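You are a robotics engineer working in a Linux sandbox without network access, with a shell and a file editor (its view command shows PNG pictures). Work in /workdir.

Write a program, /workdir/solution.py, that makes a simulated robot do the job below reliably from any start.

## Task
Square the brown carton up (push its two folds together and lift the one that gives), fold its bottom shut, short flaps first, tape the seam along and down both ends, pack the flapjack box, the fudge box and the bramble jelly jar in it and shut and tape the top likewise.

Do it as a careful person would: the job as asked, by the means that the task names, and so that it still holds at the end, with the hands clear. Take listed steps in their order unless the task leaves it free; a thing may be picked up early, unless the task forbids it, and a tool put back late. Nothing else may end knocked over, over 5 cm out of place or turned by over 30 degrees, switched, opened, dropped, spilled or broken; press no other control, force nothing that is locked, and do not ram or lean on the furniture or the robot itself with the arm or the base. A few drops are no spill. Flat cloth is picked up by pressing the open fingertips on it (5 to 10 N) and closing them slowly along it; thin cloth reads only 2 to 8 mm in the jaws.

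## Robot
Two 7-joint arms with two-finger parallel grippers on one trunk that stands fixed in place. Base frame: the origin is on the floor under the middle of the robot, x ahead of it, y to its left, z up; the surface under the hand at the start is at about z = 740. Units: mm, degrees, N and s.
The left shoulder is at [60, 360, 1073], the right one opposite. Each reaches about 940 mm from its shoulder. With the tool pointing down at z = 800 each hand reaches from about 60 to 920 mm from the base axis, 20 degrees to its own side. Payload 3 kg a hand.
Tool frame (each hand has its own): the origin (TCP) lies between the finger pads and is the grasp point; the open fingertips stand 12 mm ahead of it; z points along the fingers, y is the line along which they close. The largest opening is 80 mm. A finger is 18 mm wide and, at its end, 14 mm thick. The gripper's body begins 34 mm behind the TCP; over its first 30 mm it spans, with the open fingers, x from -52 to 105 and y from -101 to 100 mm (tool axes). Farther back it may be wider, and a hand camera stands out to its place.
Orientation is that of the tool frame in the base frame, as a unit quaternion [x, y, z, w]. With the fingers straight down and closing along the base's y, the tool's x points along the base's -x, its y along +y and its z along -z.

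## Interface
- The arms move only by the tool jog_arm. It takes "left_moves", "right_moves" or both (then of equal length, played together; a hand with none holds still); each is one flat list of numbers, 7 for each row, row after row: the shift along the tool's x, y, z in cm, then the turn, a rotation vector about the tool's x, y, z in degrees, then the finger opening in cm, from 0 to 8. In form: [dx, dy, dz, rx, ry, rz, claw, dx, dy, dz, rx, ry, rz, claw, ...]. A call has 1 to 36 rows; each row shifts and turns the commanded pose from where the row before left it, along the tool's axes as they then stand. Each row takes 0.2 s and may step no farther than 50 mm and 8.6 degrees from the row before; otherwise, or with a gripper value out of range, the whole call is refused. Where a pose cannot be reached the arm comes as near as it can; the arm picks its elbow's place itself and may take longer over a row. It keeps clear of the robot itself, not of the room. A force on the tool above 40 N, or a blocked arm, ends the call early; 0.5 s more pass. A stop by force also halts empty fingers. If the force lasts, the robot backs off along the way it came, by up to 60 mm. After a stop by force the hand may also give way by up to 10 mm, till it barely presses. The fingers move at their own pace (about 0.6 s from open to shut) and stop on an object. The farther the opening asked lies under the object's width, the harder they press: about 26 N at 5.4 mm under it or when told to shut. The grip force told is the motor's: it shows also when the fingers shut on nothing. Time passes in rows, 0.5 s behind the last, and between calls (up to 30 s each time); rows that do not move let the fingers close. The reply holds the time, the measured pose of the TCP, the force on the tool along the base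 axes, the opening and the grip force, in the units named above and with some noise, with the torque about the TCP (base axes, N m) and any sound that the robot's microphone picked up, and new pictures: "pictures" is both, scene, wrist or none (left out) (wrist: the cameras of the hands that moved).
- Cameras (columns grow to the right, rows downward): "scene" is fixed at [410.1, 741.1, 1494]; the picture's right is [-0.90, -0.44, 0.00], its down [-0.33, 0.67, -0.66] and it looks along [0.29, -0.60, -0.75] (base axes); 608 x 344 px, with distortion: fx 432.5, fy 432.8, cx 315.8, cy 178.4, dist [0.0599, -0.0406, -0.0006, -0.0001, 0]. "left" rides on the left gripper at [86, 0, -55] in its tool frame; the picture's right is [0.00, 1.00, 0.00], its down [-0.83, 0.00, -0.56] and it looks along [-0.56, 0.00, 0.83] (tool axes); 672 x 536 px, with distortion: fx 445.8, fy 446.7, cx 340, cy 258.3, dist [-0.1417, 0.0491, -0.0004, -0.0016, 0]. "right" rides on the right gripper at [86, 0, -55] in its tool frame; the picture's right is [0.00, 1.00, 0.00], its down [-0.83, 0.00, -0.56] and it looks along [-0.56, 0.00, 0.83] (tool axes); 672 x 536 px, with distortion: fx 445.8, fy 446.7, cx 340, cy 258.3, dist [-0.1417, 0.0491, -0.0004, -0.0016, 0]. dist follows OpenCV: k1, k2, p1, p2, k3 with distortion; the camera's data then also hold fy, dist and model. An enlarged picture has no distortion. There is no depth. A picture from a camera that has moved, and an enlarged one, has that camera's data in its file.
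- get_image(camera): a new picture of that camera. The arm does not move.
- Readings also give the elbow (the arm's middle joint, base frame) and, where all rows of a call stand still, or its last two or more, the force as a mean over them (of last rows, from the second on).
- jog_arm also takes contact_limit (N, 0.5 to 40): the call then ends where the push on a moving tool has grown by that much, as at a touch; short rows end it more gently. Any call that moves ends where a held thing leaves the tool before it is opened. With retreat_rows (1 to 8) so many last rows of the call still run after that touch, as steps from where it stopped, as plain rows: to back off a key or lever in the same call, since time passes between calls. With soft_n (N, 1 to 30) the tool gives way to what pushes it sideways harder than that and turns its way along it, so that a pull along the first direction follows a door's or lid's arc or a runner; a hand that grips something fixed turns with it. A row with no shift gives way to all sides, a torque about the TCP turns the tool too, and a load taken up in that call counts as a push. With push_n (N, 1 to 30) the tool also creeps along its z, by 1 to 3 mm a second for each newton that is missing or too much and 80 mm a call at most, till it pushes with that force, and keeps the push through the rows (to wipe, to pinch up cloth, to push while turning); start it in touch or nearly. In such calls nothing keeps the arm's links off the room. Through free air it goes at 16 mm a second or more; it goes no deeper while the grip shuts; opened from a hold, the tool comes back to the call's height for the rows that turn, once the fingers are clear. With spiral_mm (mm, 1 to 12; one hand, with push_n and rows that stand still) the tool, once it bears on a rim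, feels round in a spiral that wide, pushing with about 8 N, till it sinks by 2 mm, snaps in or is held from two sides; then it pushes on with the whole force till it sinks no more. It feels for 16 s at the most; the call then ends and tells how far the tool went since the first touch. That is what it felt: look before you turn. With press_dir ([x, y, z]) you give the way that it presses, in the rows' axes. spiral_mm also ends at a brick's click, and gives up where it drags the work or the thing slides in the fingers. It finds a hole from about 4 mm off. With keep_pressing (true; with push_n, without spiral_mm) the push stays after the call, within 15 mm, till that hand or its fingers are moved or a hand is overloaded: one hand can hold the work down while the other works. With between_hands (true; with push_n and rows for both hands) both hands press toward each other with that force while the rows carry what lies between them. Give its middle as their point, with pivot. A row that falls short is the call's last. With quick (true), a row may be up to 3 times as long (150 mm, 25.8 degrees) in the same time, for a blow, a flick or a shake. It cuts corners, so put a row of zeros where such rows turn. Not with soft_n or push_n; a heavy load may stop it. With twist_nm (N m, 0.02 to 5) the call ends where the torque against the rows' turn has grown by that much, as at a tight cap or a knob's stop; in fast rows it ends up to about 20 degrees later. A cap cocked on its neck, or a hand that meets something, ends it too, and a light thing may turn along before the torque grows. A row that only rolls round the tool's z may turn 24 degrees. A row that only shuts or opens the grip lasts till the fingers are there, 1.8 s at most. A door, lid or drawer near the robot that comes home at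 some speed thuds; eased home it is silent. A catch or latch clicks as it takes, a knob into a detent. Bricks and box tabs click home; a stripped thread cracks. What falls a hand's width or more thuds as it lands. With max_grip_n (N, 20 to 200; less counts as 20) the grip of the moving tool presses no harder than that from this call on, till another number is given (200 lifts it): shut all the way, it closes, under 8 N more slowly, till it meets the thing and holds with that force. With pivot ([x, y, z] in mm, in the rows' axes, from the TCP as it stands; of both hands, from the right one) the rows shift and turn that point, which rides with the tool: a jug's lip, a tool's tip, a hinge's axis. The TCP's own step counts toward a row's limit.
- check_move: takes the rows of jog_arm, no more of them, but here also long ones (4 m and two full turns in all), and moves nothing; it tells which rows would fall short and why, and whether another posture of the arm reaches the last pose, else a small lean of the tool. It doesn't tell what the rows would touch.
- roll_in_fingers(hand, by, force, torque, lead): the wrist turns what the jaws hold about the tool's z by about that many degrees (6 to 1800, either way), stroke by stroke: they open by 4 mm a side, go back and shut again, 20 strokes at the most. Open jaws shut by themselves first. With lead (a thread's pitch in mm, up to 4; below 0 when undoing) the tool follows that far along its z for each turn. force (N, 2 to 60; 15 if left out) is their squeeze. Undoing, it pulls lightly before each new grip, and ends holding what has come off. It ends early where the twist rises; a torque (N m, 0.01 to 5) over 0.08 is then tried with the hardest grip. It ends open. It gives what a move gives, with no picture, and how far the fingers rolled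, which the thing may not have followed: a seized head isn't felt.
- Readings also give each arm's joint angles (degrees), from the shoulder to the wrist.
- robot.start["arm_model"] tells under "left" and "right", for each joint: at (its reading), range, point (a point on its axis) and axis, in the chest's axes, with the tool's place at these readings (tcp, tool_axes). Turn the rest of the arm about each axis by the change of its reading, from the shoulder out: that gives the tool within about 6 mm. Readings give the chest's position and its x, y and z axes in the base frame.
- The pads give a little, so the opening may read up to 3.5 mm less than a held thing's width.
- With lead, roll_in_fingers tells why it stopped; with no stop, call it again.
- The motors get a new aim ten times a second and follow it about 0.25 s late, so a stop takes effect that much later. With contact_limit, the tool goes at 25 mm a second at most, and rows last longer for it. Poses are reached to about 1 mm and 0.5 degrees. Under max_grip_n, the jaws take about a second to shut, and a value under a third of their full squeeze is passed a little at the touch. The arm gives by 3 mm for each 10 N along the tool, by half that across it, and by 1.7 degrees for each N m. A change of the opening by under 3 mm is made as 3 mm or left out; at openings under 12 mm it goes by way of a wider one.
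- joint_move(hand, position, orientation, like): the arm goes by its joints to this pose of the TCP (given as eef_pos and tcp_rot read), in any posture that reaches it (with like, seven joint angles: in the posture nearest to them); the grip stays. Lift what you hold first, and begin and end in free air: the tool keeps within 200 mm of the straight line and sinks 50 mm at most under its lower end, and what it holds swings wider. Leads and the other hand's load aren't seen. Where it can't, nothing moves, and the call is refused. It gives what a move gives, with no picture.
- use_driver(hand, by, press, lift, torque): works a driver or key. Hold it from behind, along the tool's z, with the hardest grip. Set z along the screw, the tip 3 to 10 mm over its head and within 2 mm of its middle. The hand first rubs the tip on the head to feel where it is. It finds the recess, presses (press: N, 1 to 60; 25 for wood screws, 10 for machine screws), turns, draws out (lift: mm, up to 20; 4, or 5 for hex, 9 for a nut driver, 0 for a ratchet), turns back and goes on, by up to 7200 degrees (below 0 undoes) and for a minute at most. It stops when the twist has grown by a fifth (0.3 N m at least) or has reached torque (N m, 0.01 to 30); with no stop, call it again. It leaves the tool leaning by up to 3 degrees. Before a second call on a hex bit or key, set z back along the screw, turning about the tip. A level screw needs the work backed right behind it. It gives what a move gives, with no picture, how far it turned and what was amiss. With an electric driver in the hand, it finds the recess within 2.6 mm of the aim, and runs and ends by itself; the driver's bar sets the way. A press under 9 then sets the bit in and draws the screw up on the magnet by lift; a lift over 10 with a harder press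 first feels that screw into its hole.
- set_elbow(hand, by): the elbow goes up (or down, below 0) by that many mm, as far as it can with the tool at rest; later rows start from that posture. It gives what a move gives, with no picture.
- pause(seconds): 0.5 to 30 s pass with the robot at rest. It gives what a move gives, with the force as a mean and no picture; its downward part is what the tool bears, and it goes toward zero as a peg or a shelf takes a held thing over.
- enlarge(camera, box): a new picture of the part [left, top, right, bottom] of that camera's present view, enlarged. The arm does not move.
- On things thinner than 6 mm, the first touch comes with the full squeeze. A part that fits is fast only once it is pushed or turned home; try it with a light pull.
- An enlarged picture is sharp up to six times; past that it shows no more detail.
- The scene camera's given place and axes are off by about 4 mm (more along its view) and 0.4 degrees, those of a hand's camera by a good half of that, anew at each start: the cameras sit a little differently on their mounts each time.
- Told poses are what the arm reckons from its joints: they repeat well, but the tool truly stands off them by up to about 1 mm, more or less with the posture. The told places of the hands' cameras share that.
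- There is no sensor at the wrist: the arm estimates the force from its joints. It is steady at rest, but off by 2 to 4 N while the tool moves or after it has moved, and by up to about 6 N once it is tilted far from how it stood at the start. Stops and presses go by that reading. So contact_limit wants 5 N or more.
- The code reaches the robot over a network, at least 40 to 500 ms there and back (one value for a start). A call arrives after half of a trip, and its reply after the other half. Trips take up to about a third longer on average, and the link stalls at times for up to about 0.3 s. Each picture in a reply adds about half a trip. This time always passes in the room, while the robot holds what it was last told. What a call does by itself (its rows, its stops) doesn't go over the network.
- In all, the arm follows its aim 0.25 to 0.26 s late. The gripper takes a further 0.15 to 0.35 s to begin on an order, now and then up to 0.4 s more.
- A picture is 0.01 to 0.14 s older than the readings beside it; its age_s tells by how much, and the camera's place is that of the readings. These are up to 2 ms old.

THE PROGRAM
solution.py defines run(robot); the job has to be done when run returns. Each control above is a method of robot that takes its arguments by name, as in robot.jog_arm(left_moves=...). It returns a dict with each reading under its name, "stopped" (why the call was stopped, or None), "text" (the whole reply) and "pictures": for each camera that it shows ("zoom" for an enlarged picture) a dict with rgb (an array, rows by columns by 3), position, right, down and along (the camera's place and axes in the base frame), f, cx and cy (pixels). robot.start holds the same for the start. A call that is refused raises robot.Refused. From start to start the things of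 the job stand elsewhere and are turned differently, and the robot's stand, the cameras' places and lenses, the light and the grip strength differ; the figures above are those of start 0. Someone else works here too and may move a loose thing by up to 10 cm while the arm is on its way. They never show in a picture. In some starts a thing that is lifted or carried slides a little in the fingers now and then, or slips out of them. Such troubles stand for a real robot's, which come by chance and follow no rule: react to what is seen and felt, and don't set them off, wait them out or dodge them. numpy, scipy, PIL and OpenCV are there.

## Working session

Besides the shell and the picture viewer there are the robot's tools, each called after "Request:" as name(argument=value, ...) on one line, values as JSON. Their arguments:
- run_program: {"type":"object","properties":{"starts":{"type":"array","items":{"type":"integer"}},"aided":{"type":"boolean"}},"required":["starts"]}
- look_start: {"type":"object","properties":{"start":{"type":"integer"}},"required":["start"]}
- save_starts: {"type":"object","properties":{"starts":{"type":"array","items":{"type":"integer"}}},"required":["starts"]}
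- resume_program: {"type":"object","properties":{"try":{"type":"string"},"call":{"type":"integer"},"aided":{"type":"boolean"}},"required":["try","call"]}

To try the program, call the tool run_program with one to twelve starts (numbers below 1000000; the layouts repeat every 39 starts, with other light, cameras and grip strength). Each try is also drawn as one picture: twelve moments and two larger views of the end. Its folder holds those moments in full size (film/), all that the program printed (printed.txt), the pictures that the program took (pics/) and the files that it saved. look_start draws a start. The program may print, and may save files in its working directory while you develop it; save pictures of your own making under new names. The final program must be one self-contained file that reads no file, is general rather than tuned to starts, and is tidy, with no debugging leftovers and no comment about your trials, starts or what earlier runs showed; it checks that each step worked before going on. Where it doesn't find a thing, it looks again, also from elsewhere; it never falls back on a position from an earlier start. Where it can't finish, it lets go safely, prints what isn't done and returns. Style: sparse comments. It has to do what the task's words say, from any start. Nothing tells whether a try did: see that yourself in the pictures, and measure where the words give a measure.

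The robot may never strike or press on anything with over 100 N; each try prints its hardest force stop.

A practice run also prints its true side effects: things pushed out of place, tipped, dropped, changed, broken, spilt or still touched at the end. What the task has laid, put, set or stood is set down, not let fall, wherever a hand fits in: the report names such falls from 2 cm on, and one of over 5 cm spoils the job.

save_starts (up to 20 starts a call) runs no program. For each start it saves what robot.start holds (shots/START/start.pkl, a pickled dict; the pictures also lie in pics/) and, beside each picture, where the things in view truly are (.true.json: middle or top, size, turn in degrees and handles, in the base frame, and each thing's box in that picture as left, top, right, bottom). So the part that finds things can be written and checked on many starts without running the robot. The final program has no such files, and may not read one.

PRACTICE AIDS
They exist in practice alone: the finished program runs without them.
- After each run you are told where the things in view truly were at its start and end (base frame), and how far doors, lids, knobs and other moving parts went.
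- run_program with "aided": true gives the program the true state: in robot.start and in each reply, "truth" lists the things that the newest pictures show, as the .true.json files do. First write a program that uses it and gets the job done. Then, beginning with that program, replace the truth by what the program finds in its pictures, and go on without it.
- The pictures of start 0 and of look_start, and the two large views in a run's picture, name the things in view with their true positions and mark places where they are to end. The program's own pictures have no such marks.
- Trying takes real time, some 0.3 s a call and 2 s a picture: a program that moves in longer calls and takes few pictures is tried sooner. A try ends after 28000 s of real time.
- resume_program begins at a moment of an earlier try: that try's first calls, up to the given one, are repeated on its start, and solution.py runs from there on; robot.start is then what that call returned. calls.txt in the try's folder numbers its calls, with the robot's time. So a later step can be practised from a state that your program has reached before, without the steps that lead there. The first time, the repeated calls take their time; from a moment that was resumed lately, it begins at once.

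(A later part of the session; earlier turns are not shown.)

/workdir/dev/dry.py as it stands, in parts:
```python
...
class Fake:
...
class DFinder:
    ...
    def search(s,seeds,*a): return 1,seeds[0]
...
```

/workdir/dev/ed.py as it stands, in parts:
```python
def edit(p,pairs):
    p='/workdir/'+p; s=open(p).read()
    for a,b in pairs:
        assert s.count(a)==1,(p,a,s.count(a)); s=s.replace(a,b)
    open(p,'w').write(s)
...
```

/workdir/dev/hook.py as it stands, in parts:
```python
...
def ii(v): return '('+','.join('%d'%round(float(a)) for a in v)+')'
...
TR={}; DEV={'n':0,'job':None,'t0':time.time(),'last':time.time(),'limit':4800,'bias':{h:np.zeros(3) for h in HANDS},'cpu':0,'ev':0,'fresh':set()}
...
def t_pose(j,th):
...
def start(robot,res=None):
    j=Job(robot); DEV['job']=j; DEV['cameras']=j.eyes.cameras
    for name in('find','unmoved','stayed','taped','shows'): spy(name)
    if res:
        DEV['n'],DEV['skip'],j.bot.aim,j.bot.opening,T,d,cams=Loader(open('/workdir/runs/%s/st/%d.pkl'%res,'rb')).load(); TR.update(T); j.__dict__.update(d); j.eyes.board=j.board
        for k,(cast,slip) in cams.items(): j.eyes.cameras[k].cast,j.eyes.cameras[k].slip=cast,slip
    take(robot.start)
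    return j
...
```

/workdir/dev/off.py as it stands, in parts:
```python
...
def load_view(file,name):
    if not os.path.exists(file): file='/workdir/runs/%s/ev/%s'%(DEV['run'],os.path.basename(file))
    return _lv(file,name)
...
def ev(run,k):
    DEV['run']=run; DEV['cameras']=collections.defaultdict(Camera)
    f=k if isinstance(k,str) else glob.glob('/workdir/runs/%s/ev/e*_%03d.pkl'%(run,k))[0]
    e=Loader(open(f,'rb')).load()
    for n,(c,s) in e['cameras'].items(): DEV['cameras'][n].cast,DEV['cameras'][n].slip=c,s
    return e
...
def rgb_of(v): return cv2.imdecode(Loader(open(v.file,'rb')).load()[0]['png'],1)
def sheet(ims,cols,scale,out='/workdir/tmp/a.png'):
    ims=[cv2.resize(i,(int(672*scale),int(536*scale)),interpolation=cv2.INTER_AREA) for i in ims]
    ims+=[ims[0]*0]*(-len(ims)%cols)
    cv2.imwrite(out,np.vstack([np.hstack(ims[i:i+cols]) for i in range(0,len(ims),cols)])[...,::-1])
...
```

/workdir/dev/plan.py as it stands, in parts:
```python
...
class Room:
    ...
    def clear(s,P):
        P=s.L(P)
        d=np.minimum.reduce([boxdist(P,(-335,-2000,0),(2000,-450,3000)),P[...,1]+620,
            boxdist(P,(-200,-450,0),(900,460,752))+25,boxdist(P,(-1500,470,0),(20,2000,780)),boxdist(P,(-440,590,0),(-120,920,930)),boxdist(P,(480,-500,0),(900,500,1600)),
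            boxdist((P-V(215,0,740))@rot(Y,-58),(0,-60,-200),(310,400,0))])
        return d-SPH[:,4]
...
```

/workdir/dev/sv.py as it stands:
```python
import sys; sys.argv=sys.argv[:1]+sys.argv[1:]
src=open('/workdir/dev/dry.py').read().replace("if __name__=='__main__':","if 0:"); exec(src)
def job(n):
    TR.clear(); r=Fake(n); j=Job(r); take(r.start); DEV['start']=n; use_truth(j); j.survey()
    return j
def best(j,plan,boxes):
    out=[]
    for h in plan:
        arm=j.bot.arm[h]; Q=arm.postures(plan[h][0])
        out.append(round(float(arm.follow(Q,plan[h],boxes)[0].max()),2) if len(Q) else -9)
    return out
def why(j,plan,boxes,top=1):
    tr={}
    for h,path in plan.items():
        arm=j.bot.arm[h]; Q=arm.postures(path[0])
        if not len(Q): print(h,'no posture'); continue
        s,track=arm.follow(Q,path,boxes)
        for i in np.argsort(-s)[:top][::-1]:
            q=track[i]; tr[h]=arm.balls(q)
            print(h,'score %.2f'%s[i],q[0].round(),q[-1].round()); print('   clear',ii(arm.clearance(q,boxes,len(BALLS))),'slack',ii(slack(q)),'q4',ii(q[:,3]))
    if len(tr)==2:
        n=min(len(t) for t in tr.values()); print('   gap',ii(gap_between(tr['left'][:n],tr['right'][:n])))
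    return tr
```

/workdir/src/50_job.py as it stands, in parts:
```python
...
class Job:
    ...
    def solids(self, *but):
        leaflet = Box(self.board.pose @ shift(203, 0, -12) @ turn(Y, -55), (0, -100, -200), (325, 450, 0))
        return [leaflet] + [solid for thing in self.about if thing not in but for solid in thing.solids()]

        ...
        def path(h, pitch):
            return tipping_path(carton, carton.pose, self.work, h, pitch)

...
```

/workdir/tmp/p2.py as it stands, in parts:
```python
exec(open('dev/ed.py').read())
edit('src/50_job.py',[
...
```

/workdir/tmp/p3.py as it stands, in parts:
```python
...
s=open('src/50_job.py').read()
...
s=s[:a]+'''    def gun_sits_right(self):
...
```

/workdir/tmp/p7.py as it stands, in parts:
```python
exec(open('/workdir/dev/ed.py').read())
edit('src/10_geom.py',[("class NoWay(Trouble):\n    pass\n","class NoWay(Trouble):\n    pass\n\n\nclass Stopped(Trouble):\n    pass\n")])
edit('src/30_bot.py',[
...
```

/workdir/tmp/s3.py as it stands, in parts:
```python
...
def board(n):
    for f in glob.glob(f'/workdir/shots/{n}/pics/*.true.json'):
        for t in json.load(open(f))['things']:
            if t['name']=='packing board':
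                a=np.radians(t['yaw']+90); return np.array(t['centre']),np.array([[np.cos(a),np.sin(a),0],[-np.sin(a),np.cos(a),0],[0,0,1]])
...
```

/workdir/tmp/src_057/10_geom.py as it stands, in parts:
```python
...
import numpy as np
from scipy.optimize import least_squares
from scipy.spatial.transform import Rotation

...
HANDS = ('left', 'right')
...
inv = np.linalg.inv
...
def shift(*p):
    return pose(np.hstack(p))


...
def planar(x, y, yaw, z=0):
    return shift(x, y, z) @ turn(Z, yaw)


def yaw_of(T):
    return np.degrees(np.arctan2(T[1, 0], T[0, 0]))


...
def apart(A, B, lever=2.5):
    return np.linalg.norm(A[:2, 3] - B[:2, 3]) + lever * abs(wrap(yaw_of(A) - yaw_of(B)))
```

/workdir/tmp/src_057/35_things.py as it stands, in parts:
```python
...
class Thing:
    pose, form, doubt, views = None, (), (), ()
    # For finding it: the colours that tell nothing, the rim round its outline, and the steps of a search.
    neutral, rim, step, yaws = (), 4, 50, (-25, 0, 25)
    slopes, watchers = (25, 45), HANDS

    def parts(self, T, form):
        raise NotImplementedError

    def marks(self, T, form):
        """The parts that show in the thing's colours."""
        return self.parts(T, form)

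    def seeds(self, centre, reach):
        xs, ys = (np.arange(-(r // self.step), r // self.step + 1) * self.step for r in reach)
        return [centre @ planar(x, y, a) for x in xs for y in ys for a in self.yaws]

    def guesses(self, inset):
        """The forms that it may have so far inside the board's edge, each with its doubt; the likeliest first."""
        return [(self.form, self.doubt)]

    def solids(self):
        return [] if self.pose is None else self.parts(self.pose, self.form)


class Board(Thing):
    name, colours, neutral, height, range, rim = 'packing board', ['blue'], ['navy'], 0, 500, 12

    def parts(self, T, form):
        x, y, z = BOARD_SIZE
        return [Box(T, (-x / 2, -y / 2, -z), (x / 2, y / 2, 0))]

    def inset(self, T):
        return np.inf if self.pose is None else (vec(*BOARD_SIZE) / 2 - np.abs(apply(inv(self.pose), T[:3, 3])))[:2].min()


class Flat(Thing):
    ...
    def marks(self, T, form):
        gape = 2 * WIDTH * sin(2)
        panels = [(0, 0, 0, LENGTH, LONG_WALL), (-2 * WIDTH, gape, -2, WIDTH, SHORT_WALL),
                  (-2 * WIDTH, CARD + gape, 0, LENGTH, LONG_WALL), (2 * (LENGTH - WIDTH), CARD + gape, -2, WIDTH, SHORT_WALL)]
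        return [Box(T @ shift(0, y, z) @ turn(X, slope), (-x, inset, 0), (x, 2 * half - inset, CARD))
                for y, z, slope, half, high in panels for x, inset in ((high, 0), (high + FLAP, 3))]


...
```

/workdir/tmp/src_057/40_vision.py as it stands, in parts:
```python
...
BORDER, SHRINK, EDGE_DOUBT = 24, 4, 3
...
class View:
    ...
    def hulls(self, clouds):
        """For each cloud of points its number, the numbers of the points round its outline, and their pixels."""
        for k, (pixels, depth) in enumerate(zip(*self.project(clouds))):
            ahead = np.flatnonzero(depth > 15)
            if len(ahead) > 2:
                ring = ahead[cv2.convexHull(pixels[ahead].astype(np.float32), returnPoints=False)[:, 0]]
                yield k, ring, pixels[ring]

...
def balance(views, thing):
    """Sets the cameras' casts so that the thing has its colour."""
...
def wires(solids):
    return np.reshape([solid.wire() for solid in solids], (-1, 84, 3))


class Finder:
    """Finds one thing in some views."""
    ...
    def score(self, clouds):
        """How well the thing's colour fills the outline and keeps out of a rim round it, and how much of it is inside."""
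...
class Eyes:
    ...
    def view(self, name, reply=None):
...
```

```bash
cd /workdir; cat src/40_vision.py; ls runs/059_start84/ev | head -30; grep -h "survey 0" runs/05[5-9]*/log.txt | cut -c1-90 | awk '{print $4,$5,$7,$9}' | tr '\n' ';'
```

```text
# Sight. A colour is the logarithm of red and of blue over green.
COLOURS = {'blue': [(-.22, .16)], 'navy': [(-.44, .41)], 'grey': [(-.02, .02)], 'beige': [(.08, -.13)], 'brown': [(.19, -.28)],
           'orange': [(.38, -.62)], 'green': [(-.42, -.27)], 'pink': [(.35, .16)], 'red': [(.8, -.03), (.45, -.03)]}
BORDER, SHRINK, EDGE_DOUBT = 24, 4, 3
Edges = collections.namedtuple('Edges', 'view rows pixels scale sought')


class Fit(collections.namedtuple('Fit', 'pose form spread share count')):
    """Beside the result: how uncertain its place is, and what share and number of outline points lie on edges."""

    @property
    def sure(self):
        return self.spread < 4 and self.share > .25 and self.count > 20


class Camera:
    """What is learnt about a camera: its colour cast, and its shift and turn on its mount."""

    def __init__(self):
        self.cast, self.slip = np.zeros(2, np.float32), np.zeros(6)


class View:
    def __init__(self, picture, camera, hidden):
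        height, width = picture['rgb'].shape[:2]
        K = np.array([[picture['f'], 0, picture['cx']], [0, picture.get('fy', picture['f']), picture['cy']], [0, 0, 1]])
        self.camera, self.size = camera, (width + 2 * BORDER, height + 2 * BORDER)
        self.focus, self.centre = K.diagonal()[:2], K[:2, 2] + BORDER
        self.pose = pose(picture['position'], np.column_stack([picture[axis] for axis in ('right', 'down', 'along')]))
        maps = cv2.initUndistortRectifyMap(K, vec(*picture.get('dist', [0] * 5)), None, K + BORDER * np.outer(X + Y, Z), self.size, cv2.CV_32FC1)
        rgb = cv2.GaussianBlur(cv2.remap(picture['rgb'].astype(np.float32), *maps, cv2.INTER_LINEAR), (0, 0), 1) + 4
        self.chroma = np.log(rgb[..., ::2] / rgb[..., 1:2])
        clear = ((np.abs(maps[0] - width / 2) < width / 2 - 4) & (np.abs(maps[1] - height / 2) < height / 2 - 4)).astype(np.uint8)
        self.clear = clear & ~cv2.dilate(self.shadow(hidden), np.ones((13, 13), np.uint8))
        self.weight = self.clear * np.clip(rgb.max(2) / 20 - .5, 0, 1)

    def project(self, P, slip=None):
        """The pixels and the depths of the points."""
        slip = self.camera.slip if slip is None else slip
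        T = self.pose @ pose(slip[:3], cv2.Rodrigues(np.radians(slip[3:]))[0])
        P = (P - T[:3, 3]) @ T[:3, :3]
        return P[..., :2] / np.maximum(P[..., 2:], 1) * self.focus + self.centre, P[..., 2]

    def hulls(self, clouds):
        """For each cloud of points its number, the numbers of the points round its outline, and their pixels."""
        for k, (pixels, depth) in enumerate(zip(*self.project(clouds))):
            ahead = np.flatnonzero(depth > 15)
            if len(ahead) > 2:
                ring = ahead[cv2.convexHull(pixels[ahead].astype(np.float32), returnPoints=False)[:, 0]]
                yield k, ring, pixels[ring]

    def shadow(self, solids):
        mask = np.zeros(self.size[::-1], np.uint8)
        for _, _, hull in self.hulls(wires(solids)):
            cv2.fillConvexPoly(mask, np.int32(16 * hull), 1, shift=4)
        return mask

    def warmth(self, grid):
        """How much more red than blue shows at a grid of points."""
        return cv2.remap(self.chroma, np.float32(self.project(grid)[0]), None, cv2.INTER_LINEAR) @ (1, -1)

    def evidence(self, colours, neutral=()):
        """1 where one of the colours shows, -1 where another does, 0 where a neutral one or nothing does."""
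        red, blue = cv2.split(self.chroma - self.camera.cast)

        def nearest(names):
            return np.sqrt(np.min([(red - r) ** 2 + (blue - b) ** 2 for name in names for r, b in COLOURS[name]], 0))

        own, other = nearest(colours), nearest(set(COLOURS) - {*colours, *neutral})
        between = nearest(neutral) if neutral else np.inf
        lead = np.maximum(np.minimum(other, between) - own, 0) - np.maximum(np.minimum(own, between) - other, 0)
        return np.float32(np.clip(lead / .08, -1, 1) * self.weight)


def balance(views, thing):
    """Sets the cameras' casts so that the thing has its colour."""
    for camera in 2 * list({view.camera for view in views}):
        seen = np.vstack([view.chroma[(view.shadow(thing.solids()) * view.weight > .5) & (view.evidence(thing.colours, thing.neutral) >= 0)]
                          for view in views if view.camera is camera])
        if len(seen) > 1000:
            camera.cast = np.float32(np.median(seen, 0) - COLOURS[thing.colours[0]][0])


def wires(solids):
    return np.reshape([solid.wire() for solid in solids], (-1, 84, 3))


class Finder:
    """Finds one thing in some views."""

    def __init__(self, thing, views, covers=()):
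        self.thing, self.views = thing, views
        self.maps = [view.evidence(thing.colours, thing.neutral) * (1 - view.shadow(covers)) for view in views]
        self.small = [cv2.resize(m, None, fx=1 / SHRINK, fy=1 / SHRINK, interpolation=cv2.INTER_AREA) for m in self.maps]

    def score(self, clouds):
        """How well the thing's colour fills the outline and keeps out of a rim round it, and how much of it is inside."""
        score = inside = 0
        for view, small in zip(self.views, self.small):
            hulls = [np.int32(16 * (hull + .5) / SHRINK - 8) for _, _, hull in view.hulls(clouds)]
            canvas, own = np.zeros(small.shape, np.uint8), np.maximum(small, 0)
            cv2.polylines(canvas, hulls, True, 2, self.thing.rim, shift=4)
            for hull in hulls:
                cv2.fillConvexPoly(canvas, hull, 1, shift=4)
            score += np.vdot(canvas == 1, small) - 2 * np.vdot(canvas == 2, own)
            inside += np.vdot(canvas == 1, own)
        return score, inside

    def search(self, seeds, form, step, tries=2):
        """Climbs from the best of the seeds to the best pose. Gives its score and the pose."""
        clouds, found = wires(self.thing.marks(ORIGIN, form)), []
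        moves = np.array([(cos(a), sin(a), 0) for a in range(0, 360, 60)] + [Z, -Z]) * (1, 1, 50 / np.abs(clouds).max())

        def rate(poses):
            return np.array([self.score(apply(T, clouds)) for T in poses])

        ratings = rate(seeds)
        for k in np.unique(np.argsort(-ratings, 0)[:tries]):
            score, T, stride = ratings[k, 0], seeds[k], step / 2
            for _ in range(40):
                near = [T @ planar(*stride * move) for move in moves]
                scores = rate(near)[:, 0]
                score, T, stride = (scores.max(), near[scores.argmax()], stride) if scores.max() > score else (score, T, stride / 2)
                if stride < 2:
                    break
            found.append((score, T))
        return max(found, key=lambda f: f[0])

    def find(self, seeds, board):
        """The best fit of the thing near one of the seeds, or None if it does not show."""
        thing, best = self.thing, None
        start = self.search(seeds, thing.guesses(np.inf)[0][0], thing.step)[1]
        for form, doubt in thing.guesses(board.inset(start)):
            score, T = self.search([start @ turn(Z, a) for a in thing.yaws], form, thing.step / 2, 1)
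            found, = fit([(self, T, form, doubt)])
            if score > 0 and found.sure and (not best or found.count > 1.15 * best.count):
                best = found
        return best

    def edges(self, T, form, reach):
        """For each view: points of the outline (as mixtures of wire points), and the edges that show across it there."""
        marks, across = self.thing.marks(T, form), np.arange(-reach - 4, reach + 5)
        clouds = wires(marks)
        for view, evidence in zip(self.views, self.maps):
            rows = [(k, i, j, t, *unit((b - a)[::-1] * (1, -1))) for k, ring, hull in view.hulls(clouds)
                    for i, j, a, b in zip(ring, np.roll(ring, -1), hull, np.roll(hull, -1, 0))
                    for n in [round(np.linalg.norm(clouds[k, i] - clouds[k, j]) / 4)] for t in (np.arange(n) + .5) / max(n, 1)]
            rows = np.reshape(rows, (-1, 6))
            pixels, depth = view.project(mixed(clouds, rows))
            lines = np.float32(pixels[:, None] + across[:, None] * rows[:, None, 4:])

            def along(image):
                return cv2.remap(image, lines, None, cv2.INTER_LINEAR)

            shown = along(view.clear).all(1) & (along(view.shadow(marks))[:, reach + 6] == 0) if len(rows) else []
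            if not np.any(shown):
                continue
            rows, pixels, depth, lines = rows[shown], pixels[shown], depth[shown], lines[shown]
            runs, chroma = cv2.blur(along(evidence), (3, 1)), along(view.chroma)
            inside, outside = runs[:, 1:-7], runs[:, 7:-1]
            change = np.linalg.norm(chroma[:, 2:] - chroma[:, :-2], axis=2)
            strength = change[:, 3:-3] * (inside - outside) * (inside > -.3)
            n, k = np.arange(len(rows)), strength.argmax(1)
            a, b, c = (change[n, k + d] for d in (2, 3, 4))
            offset = k - reach + np.clip((c - a) / np.maximum(2 * (2 * b - a - c), 1e-6), -1, 1)
            seen = strength[n, k] > .07
            yield Edges(view, rows[seen], (pixels + offset[:, None] * rows[:, 4:])[seen], depth[seen] / view.focus[0], len(rows))


def mixed(clouds, rows):
    k, i, j = rows[:, :3].T.astype(int)
    return clouds[k, i] + rows[:, 3:4] * (clouds[k, j] - clouds[k, i])


def fit(guesses, leeway=30, cameras=(), reaches=(12, 7, 4, 3)):
    """Lays the things' outlines on the edges that show, from a guess (finder, pose, form, doubt) for each;
    the slips of the cameras that are given are found along with them."""
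    priors = [vec(leeway, leeway, leeway / 2, *doubt) for *_, doubt in guesses] + [vec(1.5, 1.5, 1.5, .17, .17, .17)] * len(cameras)
    cuts, prior = np.cumsum([len(p) for p in priors])[:-1], np.concatenate(priors)

    def states(x):
        return [(T @ planar(*p[:3]), np.add(form, p[3:])) for (_, T, form, _), p in zip(guesses, np.split(x * prior, cuts))]

    def misses(x):
        slips, out = dict(zip(cameras, np.split(x * prior, cuts)[len(guesses):])), []
        for (finder, *_), state, group in zip(guesses, states(x), edges):
            clouds = wires(finder.thing.marks(*state))
            out.append(np.concatenate([[]] + [
                ((e.view.project(mixed(clouds, e.rows), slips.get(e.view.camera))[0] - e.pixels) * e.rows[:, 4:]).sum(1) * e.scale for e in group]))
        return out

    x = np.zeros(len(prior))
    for reach in reaches:
        edges = [list(finder.edges(*state, reach)) for (finder, *_), state in zip(guesses, states(x))]
        r, first = np.concatenate(misses(x)), x
        J = np.column_stack([np.concatenate(misses(x + 1e-3 * e)) - r for e in np.eye(len(x))]) / 1e-3
        for _ in range(8):
            weights = 1 / (1 + ((r + J @ (x - first)) / (.3 * reach)) ** 2) / EDGE_DOUBT ** 2
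            H = J.T @ (weights[:, None] * J) + np.eye(len(x))
            x = np.linalg.solve(H, J.T @ (weights * (J @ first - r)))
        for camera, slip in zip(cameras, np.split(x * prior, cuts)[len(guesses):]):
            camera.slip = slip
    spreads = np.split(np.sqrt(inv(H).diagonal()) * prior, cuts)
    return [Fit(*state, spread[:2].max(), (np.abs(r) < 1.5).sum() / max(1, sum(e.sought for e in group)), (np.abs(r) < 1.5).sum())
            for state, spread, r, group in zip(states(x), spreads, misses(x), edges)]


class Eyes:
    """Takes pictures and keeps the things' poses up to date from them."""

    def __init__(self, bot, board):
        self.bot, self.board, self.cameras = bot, board, collections.defaultdict(Camera)

    def view(self, name, reply=None):
        bot = self.bot
        picture = (reply or bot.call('get_image', camera=name))['pictures'][name]
        if name in HANDS:
            hidden = [part.moved(bot.measured(name)) for part in hand_parts(bot.width(name))[4:] + bot.load[name]]
        else:
            hidden = [Box(shift(x, y, z), [-r] * 3, [r] * 3) for h in HANDS for x, y, z, r in bot.arm[h].balls(bot.joints(h))[0]]
        return View(picture, self.cameras[name], hidden)

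    def find(self, thing, views, centre, reach, covers=()):
        """Searches round the centre. True if the thing shows there. What `covers` holds might be taken for a lying jar."""
        looks = [copy.copy(thing).lies(lying) for lying in (False, True)] if isinstance(thing, Jar) else [thing]
        fits = [Finder(look, views, covers if k else ()).find(look.seeds(centre, reach), self.board) for k, look in enumerate(looks)]
        k = np.argmax([found.share - .2 * k if found else -1 for k, found in enumerate(fits)])
        self.bot.note('find', thing.name, [found and '%.1f %.2f %d' % found[2:] for found in fits])
        if fits[k]:
            thing.pose, thing.form, thing.views = fits[k].pose, fits[k].form, views
            if isinstance(thing, Jar) and thing.lies(k).lying:
                thing.pose = max(thing.pose, thing.pose @ planar(4, 0, 180), key=lambda T: sum(
                    np.vdot(view.shadow(thing.lid(T, thing.form)), view.evidence(['red'])) for view in views))
        return bool(fits[k])

    def unmoved(self, thing, views):
        """Whether the views show the thing where it is thought to be; a small thing's pose is refined by them."""
        finder, T = Finder(thing, views), thing.pose
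        doubt = thing.guesses(self.board.inset(T))[-1][1]
        here, = fit([(finder, T, thing.form, doubt)], leeway=3)
        other, = fit([(finder, finder.search(thing.seeds(T, (60, 60)), thing.form, thing.step)[1], thing.form, doubt)], leeway=10)
        self.bot.note('confirm', thing.name, '%.1f' % apart(here.pose, T), '%.1f %.2f %d' % here[2:], '%.1f %d' % (apart(other.pose, T), other.count))
        near, far = (apart(found.pose, T, 0 if isinstance(thing, Jar) else 1) for found in (here, other))
        if not here.sure or near > 9 or (other.count > 1.15 * here.count and far > 9):
            return False
        if thing.views and isinstance(thing, (Good, Gun)):
            thing.pose, thing.form = fit([(Finder(thing, [*thing.views, *views]), T, thing.form, doubt)], reaches=(7, 5, 4))[0][:2]
        return True

    def shows(self, good, carton, views):
        """Whether the good's colour shows in the carton's opening."""
        opening = [Box(carton.frame, (-LENGTH, -WIDTH, SHORT_WALL), (LENGTH, WIDTH, LONG_WALL))]
        counts = [(view.shadow(opening) * view.evidence(good.colours, good.neutral) > .5).sum() for view in views]
        self.bot.note('shows', counts)
        return max(counts, default=0) > 200

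    def stayed(self, carton, before):
        """For each number of the carton's form: whether the views fit better with that flap, or the whole carton, as it was."""
        def outline(thing, form):
            found, = fit([(Finder(thing, carton.views), carton.pose, form, thing.doubt)], reaches=(7, 4, 3))
            return found.count, np.array([view.shadow(thing.marks(*found[:2])) for view in carton.views]) > 0

        def fits_better(thing, form):
            other_count, other = outline(thing, form)
            added = evidence[other & ~covered & (np.array([view.weight for view in carton.views]) > .5)]
            self.bot.note('%d' % (other_count - count), len(added), '%.2f;' % np.append(added, 0).mean())
            return other_count > count + (15 if len(added) > 500 else 50) and added.sum() >= .6 * len(added)

        (count, covered), was = outline(carton, carton.form), (0, *before.up * 2)
        evidence = np.array(Finder(carton, carton.views).maps)
        if before.lying != carton.lying:
            return np.full(5, fits_better(before, before.form))
        return np.array([abs(was[k] - carton.form[k]) > 25 and fits_better(carton, np.where(np.arange(5) == k, was, carton.form))
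                         for k in range(5)])

    def shows_roller(self, T, view):
        """Whether the tape round the gun's roller shows at that pose."""
        out, across = np.arange(-4, 30), np.arange(-60, 61)
        warmth = view.warmth(apply(T, out[:, None, None] * X + across[:, None] * Z))
        aside = across[np.correlate(warmth[:10].mean(0), np.repeat([-3, 1, -3], [8, 48, 8]), 'valid').argmax() + 32]
        ahead = out[np.correlate(warmth[:, 45:75].mean(1), np.repeat([1, -1], 4), 'valid').argmax() + 4] - ROLLER_RADIUS
        self.bot.note('roller', aside, ahead)
        return max(abs(aside), abs(ahead)) < 6

    def taped(self, carton):
        """Whether the strip shows along the seam, on both flaps."""
        seam = np.linspace((20 - LENGTH, 0, LONG_WALL + CARD), (LENGTH - 20, 0, LONG_WALL + CARD), 20)
        points, gains = apply(carton.frame, seam + vec(-45, -8, 8, 45)[:, None, None] * Y), []
        for view in carton.views:
            warmth = view.warmth(points)
            gains.append(np.percentile(warmth[1:3].min(0) - warmth[::3].mean(0), 20))
        self.bot.note('strip', ['%.2f' % g for g in gains])
        return max(gains) > .1
e011_001.pkl
e011_002.pkl
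e011_003.pkl
e011_004.pkl
e011_005.pkl
e015_006.pkl
e026_007.pkl
e034_008.pkl
e043_009.pkl
e043_010.pkl
e047_011.pkl
e055_012.pkl
e055_013.pkl
e061_014.pkl
e069_015.pkl
e069_016.pkl
e073_017.pkl
e086_018.pkl
e086_019.pkl
e088_020.pkl
e091_021.pkl
e099_022.pkl
e128_023.pkl
e128_024.pkl
e128_025.pkl
e132_026.pkl
e141_027.pkl
e141_028.pkl
e145_029.pkl
e154_030.pkl
0.80 0.65 err(-0.9,0.3,0.1) err(-1.2,-0.0,-0.0);0.64 0.75 err(0.4,0.3,-0.3) err(-0.3,-0.6,-0.4);0.83 0.71 err(-1.4,0.3,-0.3) err(-1.1,0.4,-0.4);0.84 0.70 err(-0.0,-0.2,-0.3) err(-0.9,0.1,-0.4);0.80 0.71 err(0.0,-0.5,-0.0) err(-0.5,0.2,-0.2);0.85 0.74 err(-0.1,1.0,-0.0) err(0.2,1.3,-0.2);0.82 0.72 err(-1.1,-1.5,-0.3) err(-1.2,-1.9,-0.4);0.83 0.71 err(-1.0,-0.2,0.3) err(-0.1,-0.1,0.1);0.79 0.71 err(0.0,-0.7,0.3) err(0.8,0.1,0.2);0.84 0.72 err(-0.1,0.9,-0.1) err(-0.6,1.8,-0.3);0.82 0.69 err(0.3,-1.6,-0.3) err(-0.6,-0.6,-0.5);0.88 0.72 err(-0.5,0.2,0.2) err(-0.5,0.4,0.1);0.64 0.77 err(0.5,0.2,-0.3) err(-0.2,-0.7,-0.4);0.83 0.70 err(-0.2,-0.5,-0.3) err(-1.0,-0.1,-0.4);0.84 0.72 err(-0.2,1.2,-0.0) err(0.2,1.4,-0.1);0.87 0.71 err(-0.8,0.1,0.2) err(-0.9,-0.0,0.1);0.80 0.78 err(-1.0,-0.5,0.0) err(-1.3,0.1,-0.1);0.84 0.72 err(-1.6,0.8,-0.1) err(-1.4,0.5,-0.2);0.74 0.65 err(-1.0,0.4,-0.3) err(0.1,0.9,0.5);0.82 0.72 err(-1.0,-0.4,-0.3) err(-1.1,-1.3,-0.3);0.88 0.69 err(0.4,-0.1,0.3) err(0.7,-0.0,0.1);0.85 0.68 err(-1.1,-0.2,0.2) err(-0.6,-0.2,0.1);0.78 0.69 err(0.3,-0.6,0.5) err(0.2,-0.9,-0.4);0.83 0.70 err(-0.4,-1.3,-0.0) err(-0.9,-1.0,-0.2);0.66 0.73 err(-0.9,0.2,-0.2) err(-1.7,-1.1,-0.4);0.81 0.77 err(-2.0,-0.2,-0.3) err(-1.5,-0.3,-0.4);0.78 0.74 err(-1.8,1.2,0.3) err(0.4,1.4,0.3);0.81 0.70 err(0.2,-0.8,-0.4) err(-0.6,0.1,-0.5);0.74 0.70 err(0.6,-0.3,0.6) err(0.7,-0.7,-0.2);0.83 0.71 err(-0.3,-1.3,0.0) err(-0.7,-0.8,-0.1);0.81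 0.67 err(-0.7,-0.4,-0.3) err(-0.8,-1.0,-0.3);0.83 0.76 err(-1.1,-0.4,0.2) err(0.2,0.1,0.2);0.82 0.71 err(-0.1,-0.6,-0.2) err(-0.7,0.5,-0.3);0.77 0.71 err(0.4,-0.6,0.5) err(0.3,-0.9,-0.4);0.81 0.73 err(-0.0,-1.1,-0.4) err(-0.4,-0.6,-0.5);0.75 0.82 err(-0.9,-50.7,0.1) err(-0.4,0.2,0.3);0.81 0.66 err(-1.0,-0.1,-0.5) err(-2.0,0.1,-0.6);0.84 0.71 err(-0.3,-1.3,-0.0) err(-0.8,-1.0,-0.2);0.88 0.69 err(-0.6,-1.2,0.0) err(-0.9,-1.0,-0.1);0.81 0.76 err(-1.7,-1.0,-0.3) err(-2.7,-0.4,-0.4);0.85 0.73 err(0.9,-0.0,-0.3) err(-0.5,0.3,-0.4);0.82 0.70 err(-0.6,-0.0,-0.0) err(0.0,-0.1,-0.2);
```

```bash
cd /workdir; ls runs/059_start84/ev | grep "^v00\|^v01[01]"; cat > tmp/d3.py <<'E'
exec(open('/workdir/dev/off.py').read())
run='059_start84'
e=ev(run,1); flat=e['after']
names=sorted(os.path.basename(f)[:-4] for f in glob.glob('/workdir/runs/%s/ev/v0*.pkl'%run) if int(os.path.basename(f)[1:4])<=11)
V=[load_view('/workdir/runs/%s/ev/%s.pkl'%(run,n),n.split('_')[1]) for n in names]
B=planar(632,17,-1,752); board=Board()
F=Finder(board,V,flat.solids())
ims=[]
for v,m in zip(V,F.maps):
    im=np.dstack([(m<0)*-m*200,0*m,(m>0)*m*255]).astype(np.uint8); im[...,1]=v.weight*60
    for T,c in ((B,(255,255,255)),(B@shift(0,-50,0),(255,255,0))):
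        for _,_,h in v.hulls(wires(board.marks(T,()))): cv2.polylines(im,[np.int32(h)],True,c,2)
    ims+= [rgb_of(v),im]
sheet(ims,4,.42)
for du in range(-100,101,25): print(du,[int(Finder(board,[v],flat.solids()).score(wires(board.marks(B@shift(0,du,0),())))[0]) for v in V])
print(names)
E
python3 tmp/d3.py
```

```text
v000_left.pkl
v000_right.pkl
v000_scene.pkl
v002_left.pkl
v004_left.pkl
v006_left.pkl
v008_right.pkl
v010_right.pkl
-100 [557, 3406, 230, 1430, 1729, 878, 3043, 2928]
-75 [1019, 3640, 311, 2357, 1839, 1902, 3398, 3468]
-50 [978, 3686, 238, 2397, 1917, 2406, 3627, 3660]
-25 [590, 3686, 264, 2283, 1933, 1749, 3597, 3649]
0 [695, 3686, 329, 2342, 1922, 1653, 3504, 3469]
25 [315, 3687, 183, 2330, 1947, 880, 3371, 3292]
50 [-86, 3695, 28, 2376, 1945, 175, 3266, 3115]
75 [-483, 3746, -105, 2451, 2011, -606, 3170, 2998]
100 [-870, 3787, -237, 2367, 1964, -1391, 3107, 2829]
['v000_left', 'v000_right', 'v000_scene', 'v002_left', 'v004_left', 'v006_left', 'v008_right', 'v010_right']
```

View /workdir/tmp/a.png

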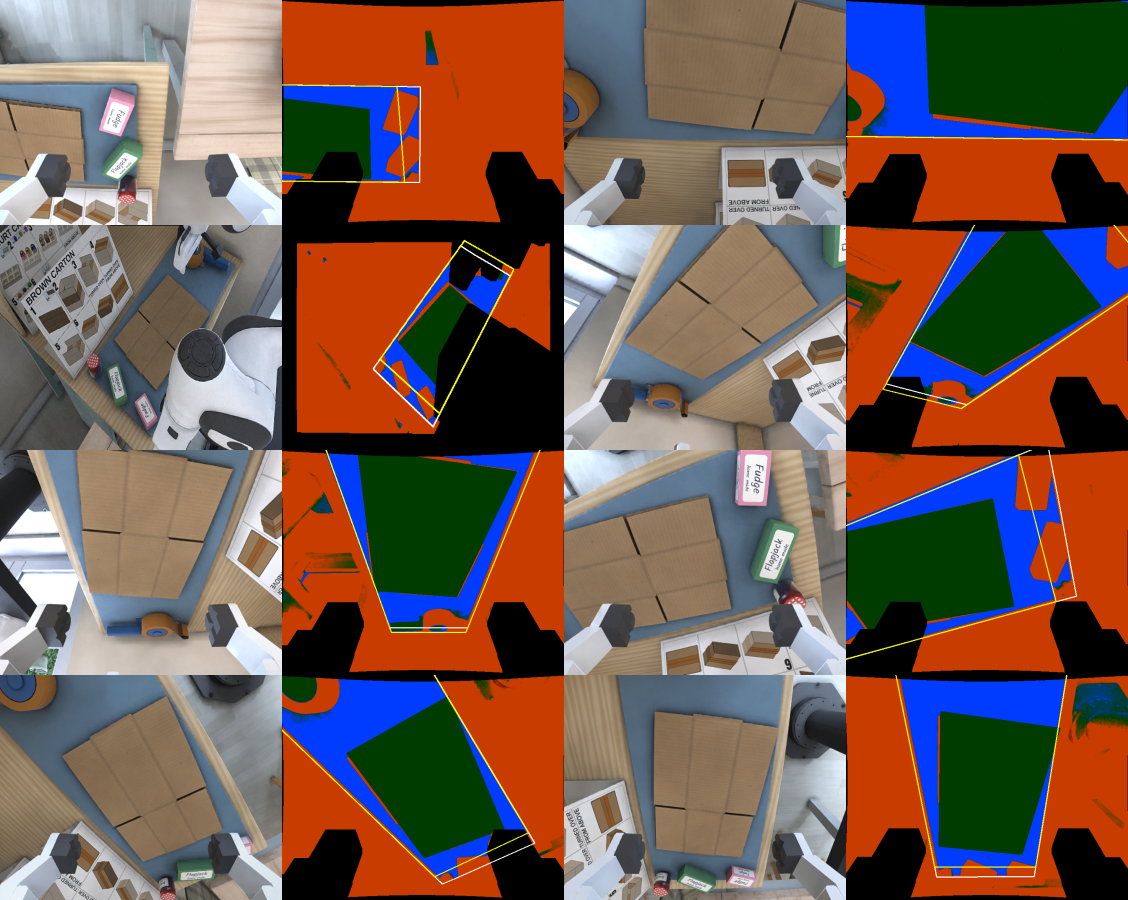

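```bash
cd /workdir; ls dev tmp/*.py | tr '\n' ' '; grep -l "find_board" dev/* tmp/*.py 2>/dev/null; cat dev/dry.py | head -80; cat dev/drys.sh
```

```text
tmp/a1.py tmp/a10.py tmp/a11.py tmp/a12.py tmp/a13.py tmp/a2.py tmp/a3.py tmp/a4.py tmp/a5.py tmp/a6.py tmp/a7.py tmp/a8.py tmp/a9.py tmp/b1.py tmp/b10.py tmp/b11.py tmp/b12.py tmp/b2.py tmp/b3.py tmp/b4.py tmp/b5.py tmp/b6.py tmp/b7.py tmp/b8.py tmp/b9.py tmp/c1.py tmp/c2.py tmp/c3.py tmp/c4.py tmp/c5.py tmp/c6.py tmp/c7.py tmp/c8.py tmp/c9.py tmp/d1.py tmp/d2.py tmp/d3.py tmp/e_long.py tmp/ed1.py tmp/ed10.py tmp/ed11.py tmp/ed12.py tmp/ed13.py tmp/ed9.py tmp/fb.py tmp/hook_old.py tmp/l1.py tmp/p1.py tmp/p10.py tmp/p11.py tmp/p12.py tmp/p2.py tmp/p3.py tmp/p4.py tmp/p5.py tmp/p6.py tmp/p7.py tmp/p8.py tmp/p9.py tmp/prof.py tmp/r1.py tmp/r2.py tmp/r3.py tmp/r4.py tmp/s1.py tmp/s2.py tmp/s3.py tmp/s4.py tmp/s5.py tmp/s6.py tmp/sv1.py tmp/sv2.py tmp/sv3.py tmp/t.py tmp/t1.py tmp/t2.py tmp/t3.py tmp/t4.py tmp/t5.py tmp/t6.py  dev: build.sh cam.py dry.py drys.sh e.py e1.py e_full.py ed.py ev.py final.py hook.py kin.py last.sh lg.sh lib0.py lib1.py montage.py off.py plan.py sm.sh sv.py vt.py dev/dry.py
tmp/ed1.py
tmp/fb.py
tmp/r1.py
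"""dry run: a fake robot that only follows kinematically"""
import sys,pickle,json,glob,os,numpy as np
_d='/workdir/tmp/dry_start%s'%(sys.argv[1] if len(sys.argv)>1 else ''); os.makedirs(_d,exist_ok=True); os.chdir(_d)
exec(open('/workdir/solution.py').read())
class Fake:
    class Refused(Exception): pass
    def __init__(s,n):
        s.start=pickle.load(open(f'/workdir/shots/{n}/start.pkl','rb'))
        s.start['truth']=[t for f in glob.glob(f'/workdir/shots/{n}/pics/*.true.json') for t in json.load(open(f))['things']]
        s.q={h:vec(*s.start[h+'_joint angles']) for h in HANDS}; s.arm={h:Arm(h,vec(60,360*SIDE[h],1073)) for h in HANDS}
        s.T={h:pose(s.start[h+'_eef_pos'],Rotation.from_quat(s.start[h+'_tcp_rot']).as_matrix()) for h in HANDS}; s.t=0; s.w={h:80 for h in HANDS}; s.obj={h:0 for h in HANDS}; s.gap=1e3
    def reply(s):
        r={'stopped':None,'time':s.t,'pictures':s.start['pictures']}
        for h in HANDS:
            r[h+'_eef_pos']=s.T[h][:3,3]; r[h+'_tcp_rot']=Rotation.from_matrix(s.T[h][:3,:3]).as_quat(); r[h+'_joint angles']=s.q[h]
            r[h+'_contact_force']=[0,0,0]; r[h+'_gripper_width']=max(s.w[h],s.obj[h]); r[h+'_grasp_force']=0
        return r
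    def jog_arm(s,left_moves=None,right_moves=None,**kw):
        M={h:np.reshape(m,(-1,7)) for h,m in zip(HANDS,(left_moves,right_moves)) if m}; gap=1e3; bad=0; worst=()
        for i in range(len(next(iter(M.values())))):
            for h,m in M.items():
                assert np.linalg.norm(m[i,:3])<=5 and np.linalg.norm(m[i,3:6])<=8.6
                s.T[h]=s.T[h]@pose(m[i,:3]*10,Rotation.from_rotvec(np.radians(m[i,3:6])).as_matrix()); s.w[h]=m[i,6]*10
                q,e=s.arm[h].solve(s.q[h],s.T[h]); s.q[h]=q[0]; b=max(e[0],-20*slack(q)[0]); worst=(h,i,ii(q[0]),'%.0f'%e[0]) if b>bad else worst; bad=max(bad,b)
            s.t+=.2
            P=[s.arm[h].balls(s.q[h])[0][:-3] for h in HANDS]
            G=np.linalg.norm(P[0][:,None,:3]-P[1][None,:,:3],axis=-1)-P[0][:,None,3]-P[1][None,:,3]
            if G.min()<gap: gap=G.min(); who=np.unravel_index(G.argmin(),G.shape)
        if gap<10 or bad>1: log('  ?? call',DEV['n'],'arm gap %.0f bad %.0f'%(gap,bad),ii(who),*worst)
        s.t+=.7; return dict(s.reply(),heard='rip, snap') if s.obj['right']==22 else s.reply()
    def joint_move(s,hand,position,orientation,like):
        s.T[hand]=pose(position,Rotation.from_quat(orientation).as_matrix()); s.q[hand]=vec(*like); s.t+=2.5; return s.reply()
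    def pause(s,seconds): s.t+=seconds; return s.reply()
    def get_image(s,camera): return s.reply()
HB=np.array([(0,0,-130,48),(0,0,-165,46),(0,-62,-128,26),(0,90,-115,15),(88,0,-64,20),(50,0,-82,8),(-41,0,-62,18)]+[(0,y,z,21) for y in(-81,-40,0,40,81) for z in(-54,-88)],float)
def why(bot,plan,boxes,grip={},near=()):
    tr={}
    log('  WHY freedom %.2f'%bot.freedom(plan,grip,[],near))
    for h,path in plan.items():
        arm=bot.arm[h]; Q=arm.postures(path[0])
        if not len(Q): log('  WHY',h,'no posture'); continue
        rows=[]
        for q in Q:
            t=[q]; ms=[0]
            poses,legs=dense({0:path},60,12)
            for T,leg in zip(poses[0],legs):
                q,m=arm.solve(q,T); q=q[0]; t[leg:]=[q]; ms[leg:]=[m[0]]
            t=np.array(t); cl=arm.rooms(t,boxes,len(BALLS)).min(1); rows.append((min(cl.min()/30,slack(t).min(),1-max(ms),(t[:,3].min()-22)/15),t,cl,ms))
        sc,t,cl,ms=max(rows,key=lambda r:r[0]); tr[h]=arm.balls(t)
        log('  WHY',h,'%.2f'%sc,ii(t[0]),'clear',ii(cl),'slack',ii(20*slack(t)),'q4',ii(t[:,3]),'miss',ii(ms))
        log('  WHY ways',[('%.2f'%w.score,len(w.swings)) for w in bot.ways(h,path,boxes,boxes)])
        log('  WHY    now',ii(bot.joints(h)),'clear now %d'%arm.rooms(bot.joints(h),boxes).min(),'at start %d'%arm.rooms(t[0],boxes).min())
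    if len(tr)==2:
        n=min(len(t) for t in tr.values()); log('  WHY gap',ii(gap_between(tr['left'][:n],tr['right'][:n])))
_ready=Bot.ready
def ready(self,plans,grip,fu,near,touched=(),moved=(),least=0,tries=3):
    boxes=[*fu,*near,*touched]
    try: return _ready(self,plans,grip,fu,near,touched,moved,least,tries)
    except NoWay:
        if os.environ.get("WHY") and not least: why(self,plans[0],boxes,grip,near)
        raise
Bot.ready=ready
def d_truth(th):
    j=DEV['job']
    try: return t_pose(j,th)
    except (IndexError,KeyError):
        return (planar(*{2:(682,49),3:(725,36)}[N],0,752) if th is j.board else j.board.pose@planar(4,-303,5)),th.form
RNG=np.random.default_rng(int(os.environ['SEED'])) if os.environ.get('SEED') else None
def d_find(self,th,views,*a):
    if th.pose is None:
        th.pose,th.form=d_truth(th)
        if isinstance(th,Jar): th.lies(th.form[1]>45)
    elif isinstance(th,Jar): th.lies(th.form[1]>45)
    if isinstance(th,Carton) and RNG: th.pose=th.pose@planar(*RNG.normal(size=3)*(2,2,.9))
    th.views=views
    return True
def d_find_board(j):
    j.board.pose=d_truth(j.board)[0]; j.flat.pose=d_truth(j.flat)[0]; return []
class DFinder:
    def __init__(s,th,*a): s.thing=th
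# drys.sh N...: dry runs, two at a time; prints only the weak spots
export OMP_NUM_THREADS=1
one() { timeout 200 python3 dev/dry.py $1 | sed 's/ l e(.*//; s/ \[(.[lr].*//' | awk -v n=$1 'BEGIN{printf "%s:",n} /^==/{next} /station|squaring/{k=$1; last[k]=$0; next} /ready/{k=$2+1; gsub(/.*\[|\].*/,""); split($0,a,", "); if(a[k]<0.3) w=w" "a[k]; next} /\?\?/{w=w" gap"$6"/"$8; next} /TROUBLE/{printf " %s",$0; next} /^[0-9]+ [0-9]+s /{if(w!="") printf " %s[%s ]",$3,w; if($3=="pressed"||$3=="slid") printf " %s",$3; w=""; next} /off|WHY|slid 0|room/{next} /^end call/{printf " (%s,%ss)",$3,$5; next} {printf " %s",$0} END{print " |" last["station"] last["squaring"] w}' | sed 's/  */ /g' | cut -c1-${W:-420}; }
for n in "$@"; do one $n & if [ $(jobs -r | wc -l) -ge 2 ]; then wait -n; fi; done; wait
```

```bash
cd /workdir; cat tmp/fb.py; cat tmp/sv3.py | head -30
```

```text
import sys,json
sys.argv=[sys.argv[0],'fb'+sys.argv[1]]+sys.argv[1:]
import os; os.environ['SEE']='1'
__name__='lib'; exec(open('/workdir/dev/dry.py').read())
class Stop(Exception): pass
def mv(*a,**k): raise Stop()
for N in map(int,sys.argv[2:]):
    TR.clear(); j=start(Fake(N)); j.bot.move=mv; t=time.time()
    try:
        j.find_board(); print(N,'flat',error(j.flat)[1],'board',error(j.board)[1],[ii(100*c.cast) for c in j.eyes.cameras.values()],'%.0fs'%(time.time()-t),flush=True)
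    except Stop: print(N,'NOT AT FIRST',flush=True)
import sys
exec(open('/workdir/dev/sv.py').read())
for n in range(39):
    j=job(n)
    if j.board is None:
        j.board=planar(*{2:(680,30),3:(725,20)}[n],0,752)
    Bi=inv(j.board); s='%2d x%d '%(n,j.board[0,3])
    def p(name):
        t=[v for k,v in TR.items() if k.endswith(name)]
        if not t: return '-'
        t=t[0]
        if 'centre' not in t: return str(t)
        P=apply(Bi,t['centre']); return '%s %d%s'%(ii(P),wrap(t['yaw']-yaw_of(j.board),180),' t%d'%t['tilt'] if abs(t.get('tilt',0))>1 else '')
    F=Bi@t_flat(j)
    print(s,'flat',ii(F[:2,3]),'%d'%yaw_of(F),'| gun',p('tape gun'),'| jar',p('jar'),'| flap',p('flapjack box'),'| fud',p('fudge box'))
print([ (k,v) for k,v in TR.items() if 'jar' in k or 'gun' in k])
```

```bash
cd /workdir; cp -r src tmp/src_059; python3 - <<'E'
exec(open('dev/ed.py').read())
edit('src/35_things.py',[("""    # For finding it: the colours that tell nothing, the rim round its outline, and the steps of a search.
    neutral, rim, step, yaws = (), 4, 50, (-25, 0, 25)
""","""    # For finding it: the colours that tell nothing, how much others count against it, its outline's rim, the steps of a search.
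    neutral, blemish, rim, step, yaws = (), 1, 4, 50, (-25, 0, 25)
"""),
("""    name, colours, neutral, height, range, rim = 'packing board', ['blue'], ['navy'], 0, 500, 12
""","""    name, colours, neutral, blemish, height, range, rim = 'packing board', ['blue'], ['navy'], .25, 0, 500, 12
""")])
edit('src/40_vision.py',[("""        self.small = [cv2.resize(m, None, fx=1 / SHRINK, fy=1 / SHRINK, interpolation=cv2.INTER_AREA) for m in self.maps]
""","""        self.small = [cv2.resize(np.maximum(m, -thing.blemish), None, fx=1 / SHRINK, fy=1 / SHRINK, interpolation=cv2.INTER_AREA) for m in self.maps]
""")])
edit('src/10_geom.py',[("from scipy.optimize import least_squares\n","")])
E
grep -c least_squares src/* dev/hook.py dev/dry.py; sh dev/build.sh
cat > tmp/fb2.py <<'E'
import sys,json
sys.argv=[sys.argv[0],'fb'+sys.argv[1]]+sys.argv[1:]
import os; os.environ['SEE']='1'
__name__='lib'; exec(open('/workdir/dev/dry.py').read())
out=[]
for N in map(int,sys.argv[2:]):
    TR.clear(); j=start(Fake(N)); eyes=j.eyes; r=j.bot.robot
    try: j.flat.pose=t_pose(j,j.flat)[0]; Bt=t_pose(j,j.board)[0]
    except Exception: continue
    views=[eyes.view(h,r.start) for h in (*HANDS,'scene')]; balance(views,j.flat); s=''
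    for bl in (1,.25):
        Board.blemish=bl
        T=Finder(j.board,views,j.flat.solids()).search(j.board.seeds(j.flat.pose,(100,200)),(),50)[1]; D=inv(Bt)@T
        s+=' '+ii((*D[:2,3],yaw_of(D)))*int(apart(T,Bt,4)>16) +'|'
    if len(s)>4: print(N,s,flush=True)
E
export OMP_NUM_THREADS=1; time (timeout 280 python3 tmp/fb2.py a $(seq 0 38) 44 > tmp/o1.txt 2>&1 & timeout 280 python3 tmp/fb2.py b $(seq 1000 1038) > tmp/o2.txt 2>&1; wait); cat tmp/o1.txt tmp/o2.txt | cut -c1-100
```

```text
src/10_geom.py:0
src/20_arm.py:0
src/30_bot.py:0
src/35_things.py:0
src/40_vision.py:0
src/50_job.py:0
dev/hook.py:0
dev/dry.py:0
Traceback (most recent call last):
  File "/workdir/tmp/fb2.py", line 6, in <module>
    for N in map(int,sys.argv[2:]):
             ~~~^^^^^^^^^^^^^^^^^^
ValueError: invalid literal for int() with base 10: 'a'
Traceback (most recent call last):
  File "/workdir/tmp/fb2.py", line 6, in <module>
    for N in map(int,sys.argv[2:]):
             ~~~^^^^^^^^^^^^^^^^^^
ValueError: invalid literal for int() with base 10: 'b'
real	0m0.651s
user	0m1.071s
sys	0m0.141s
```

```bash
cd /workdir; sed -i "s/^sys.argv=.*/sys.argv=[sys.argv[0],'fb'+sys.argv[1]]+sys.argv[2:]/" tmp/fb2.py; export OMP_NUM_THREADS=1; time (timeout 280 python3 tmp/fb2.py a $(seq 0 38) 44 > tmp/o1.txt 2>&1 & timeout 280 python3 tmp/fb2.py b $(seq 1000 1038) > tmp/o2.txt 2>&1; wait); cat tmp/o1.txt tmp/o2.txt | cut -c1-100
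```

```text
6  (2,-60,0)| |
24  (-37,-3,-6)| (-47,6,-7)|
1001  (-1,-41,0)| |
1008  | (-1,35,0)|
1014  | (-2,23,0)|
1020  (-9,-66,-1)| |
real	0m30.049s
user	0m57.845s
sys	0m0.574s
```

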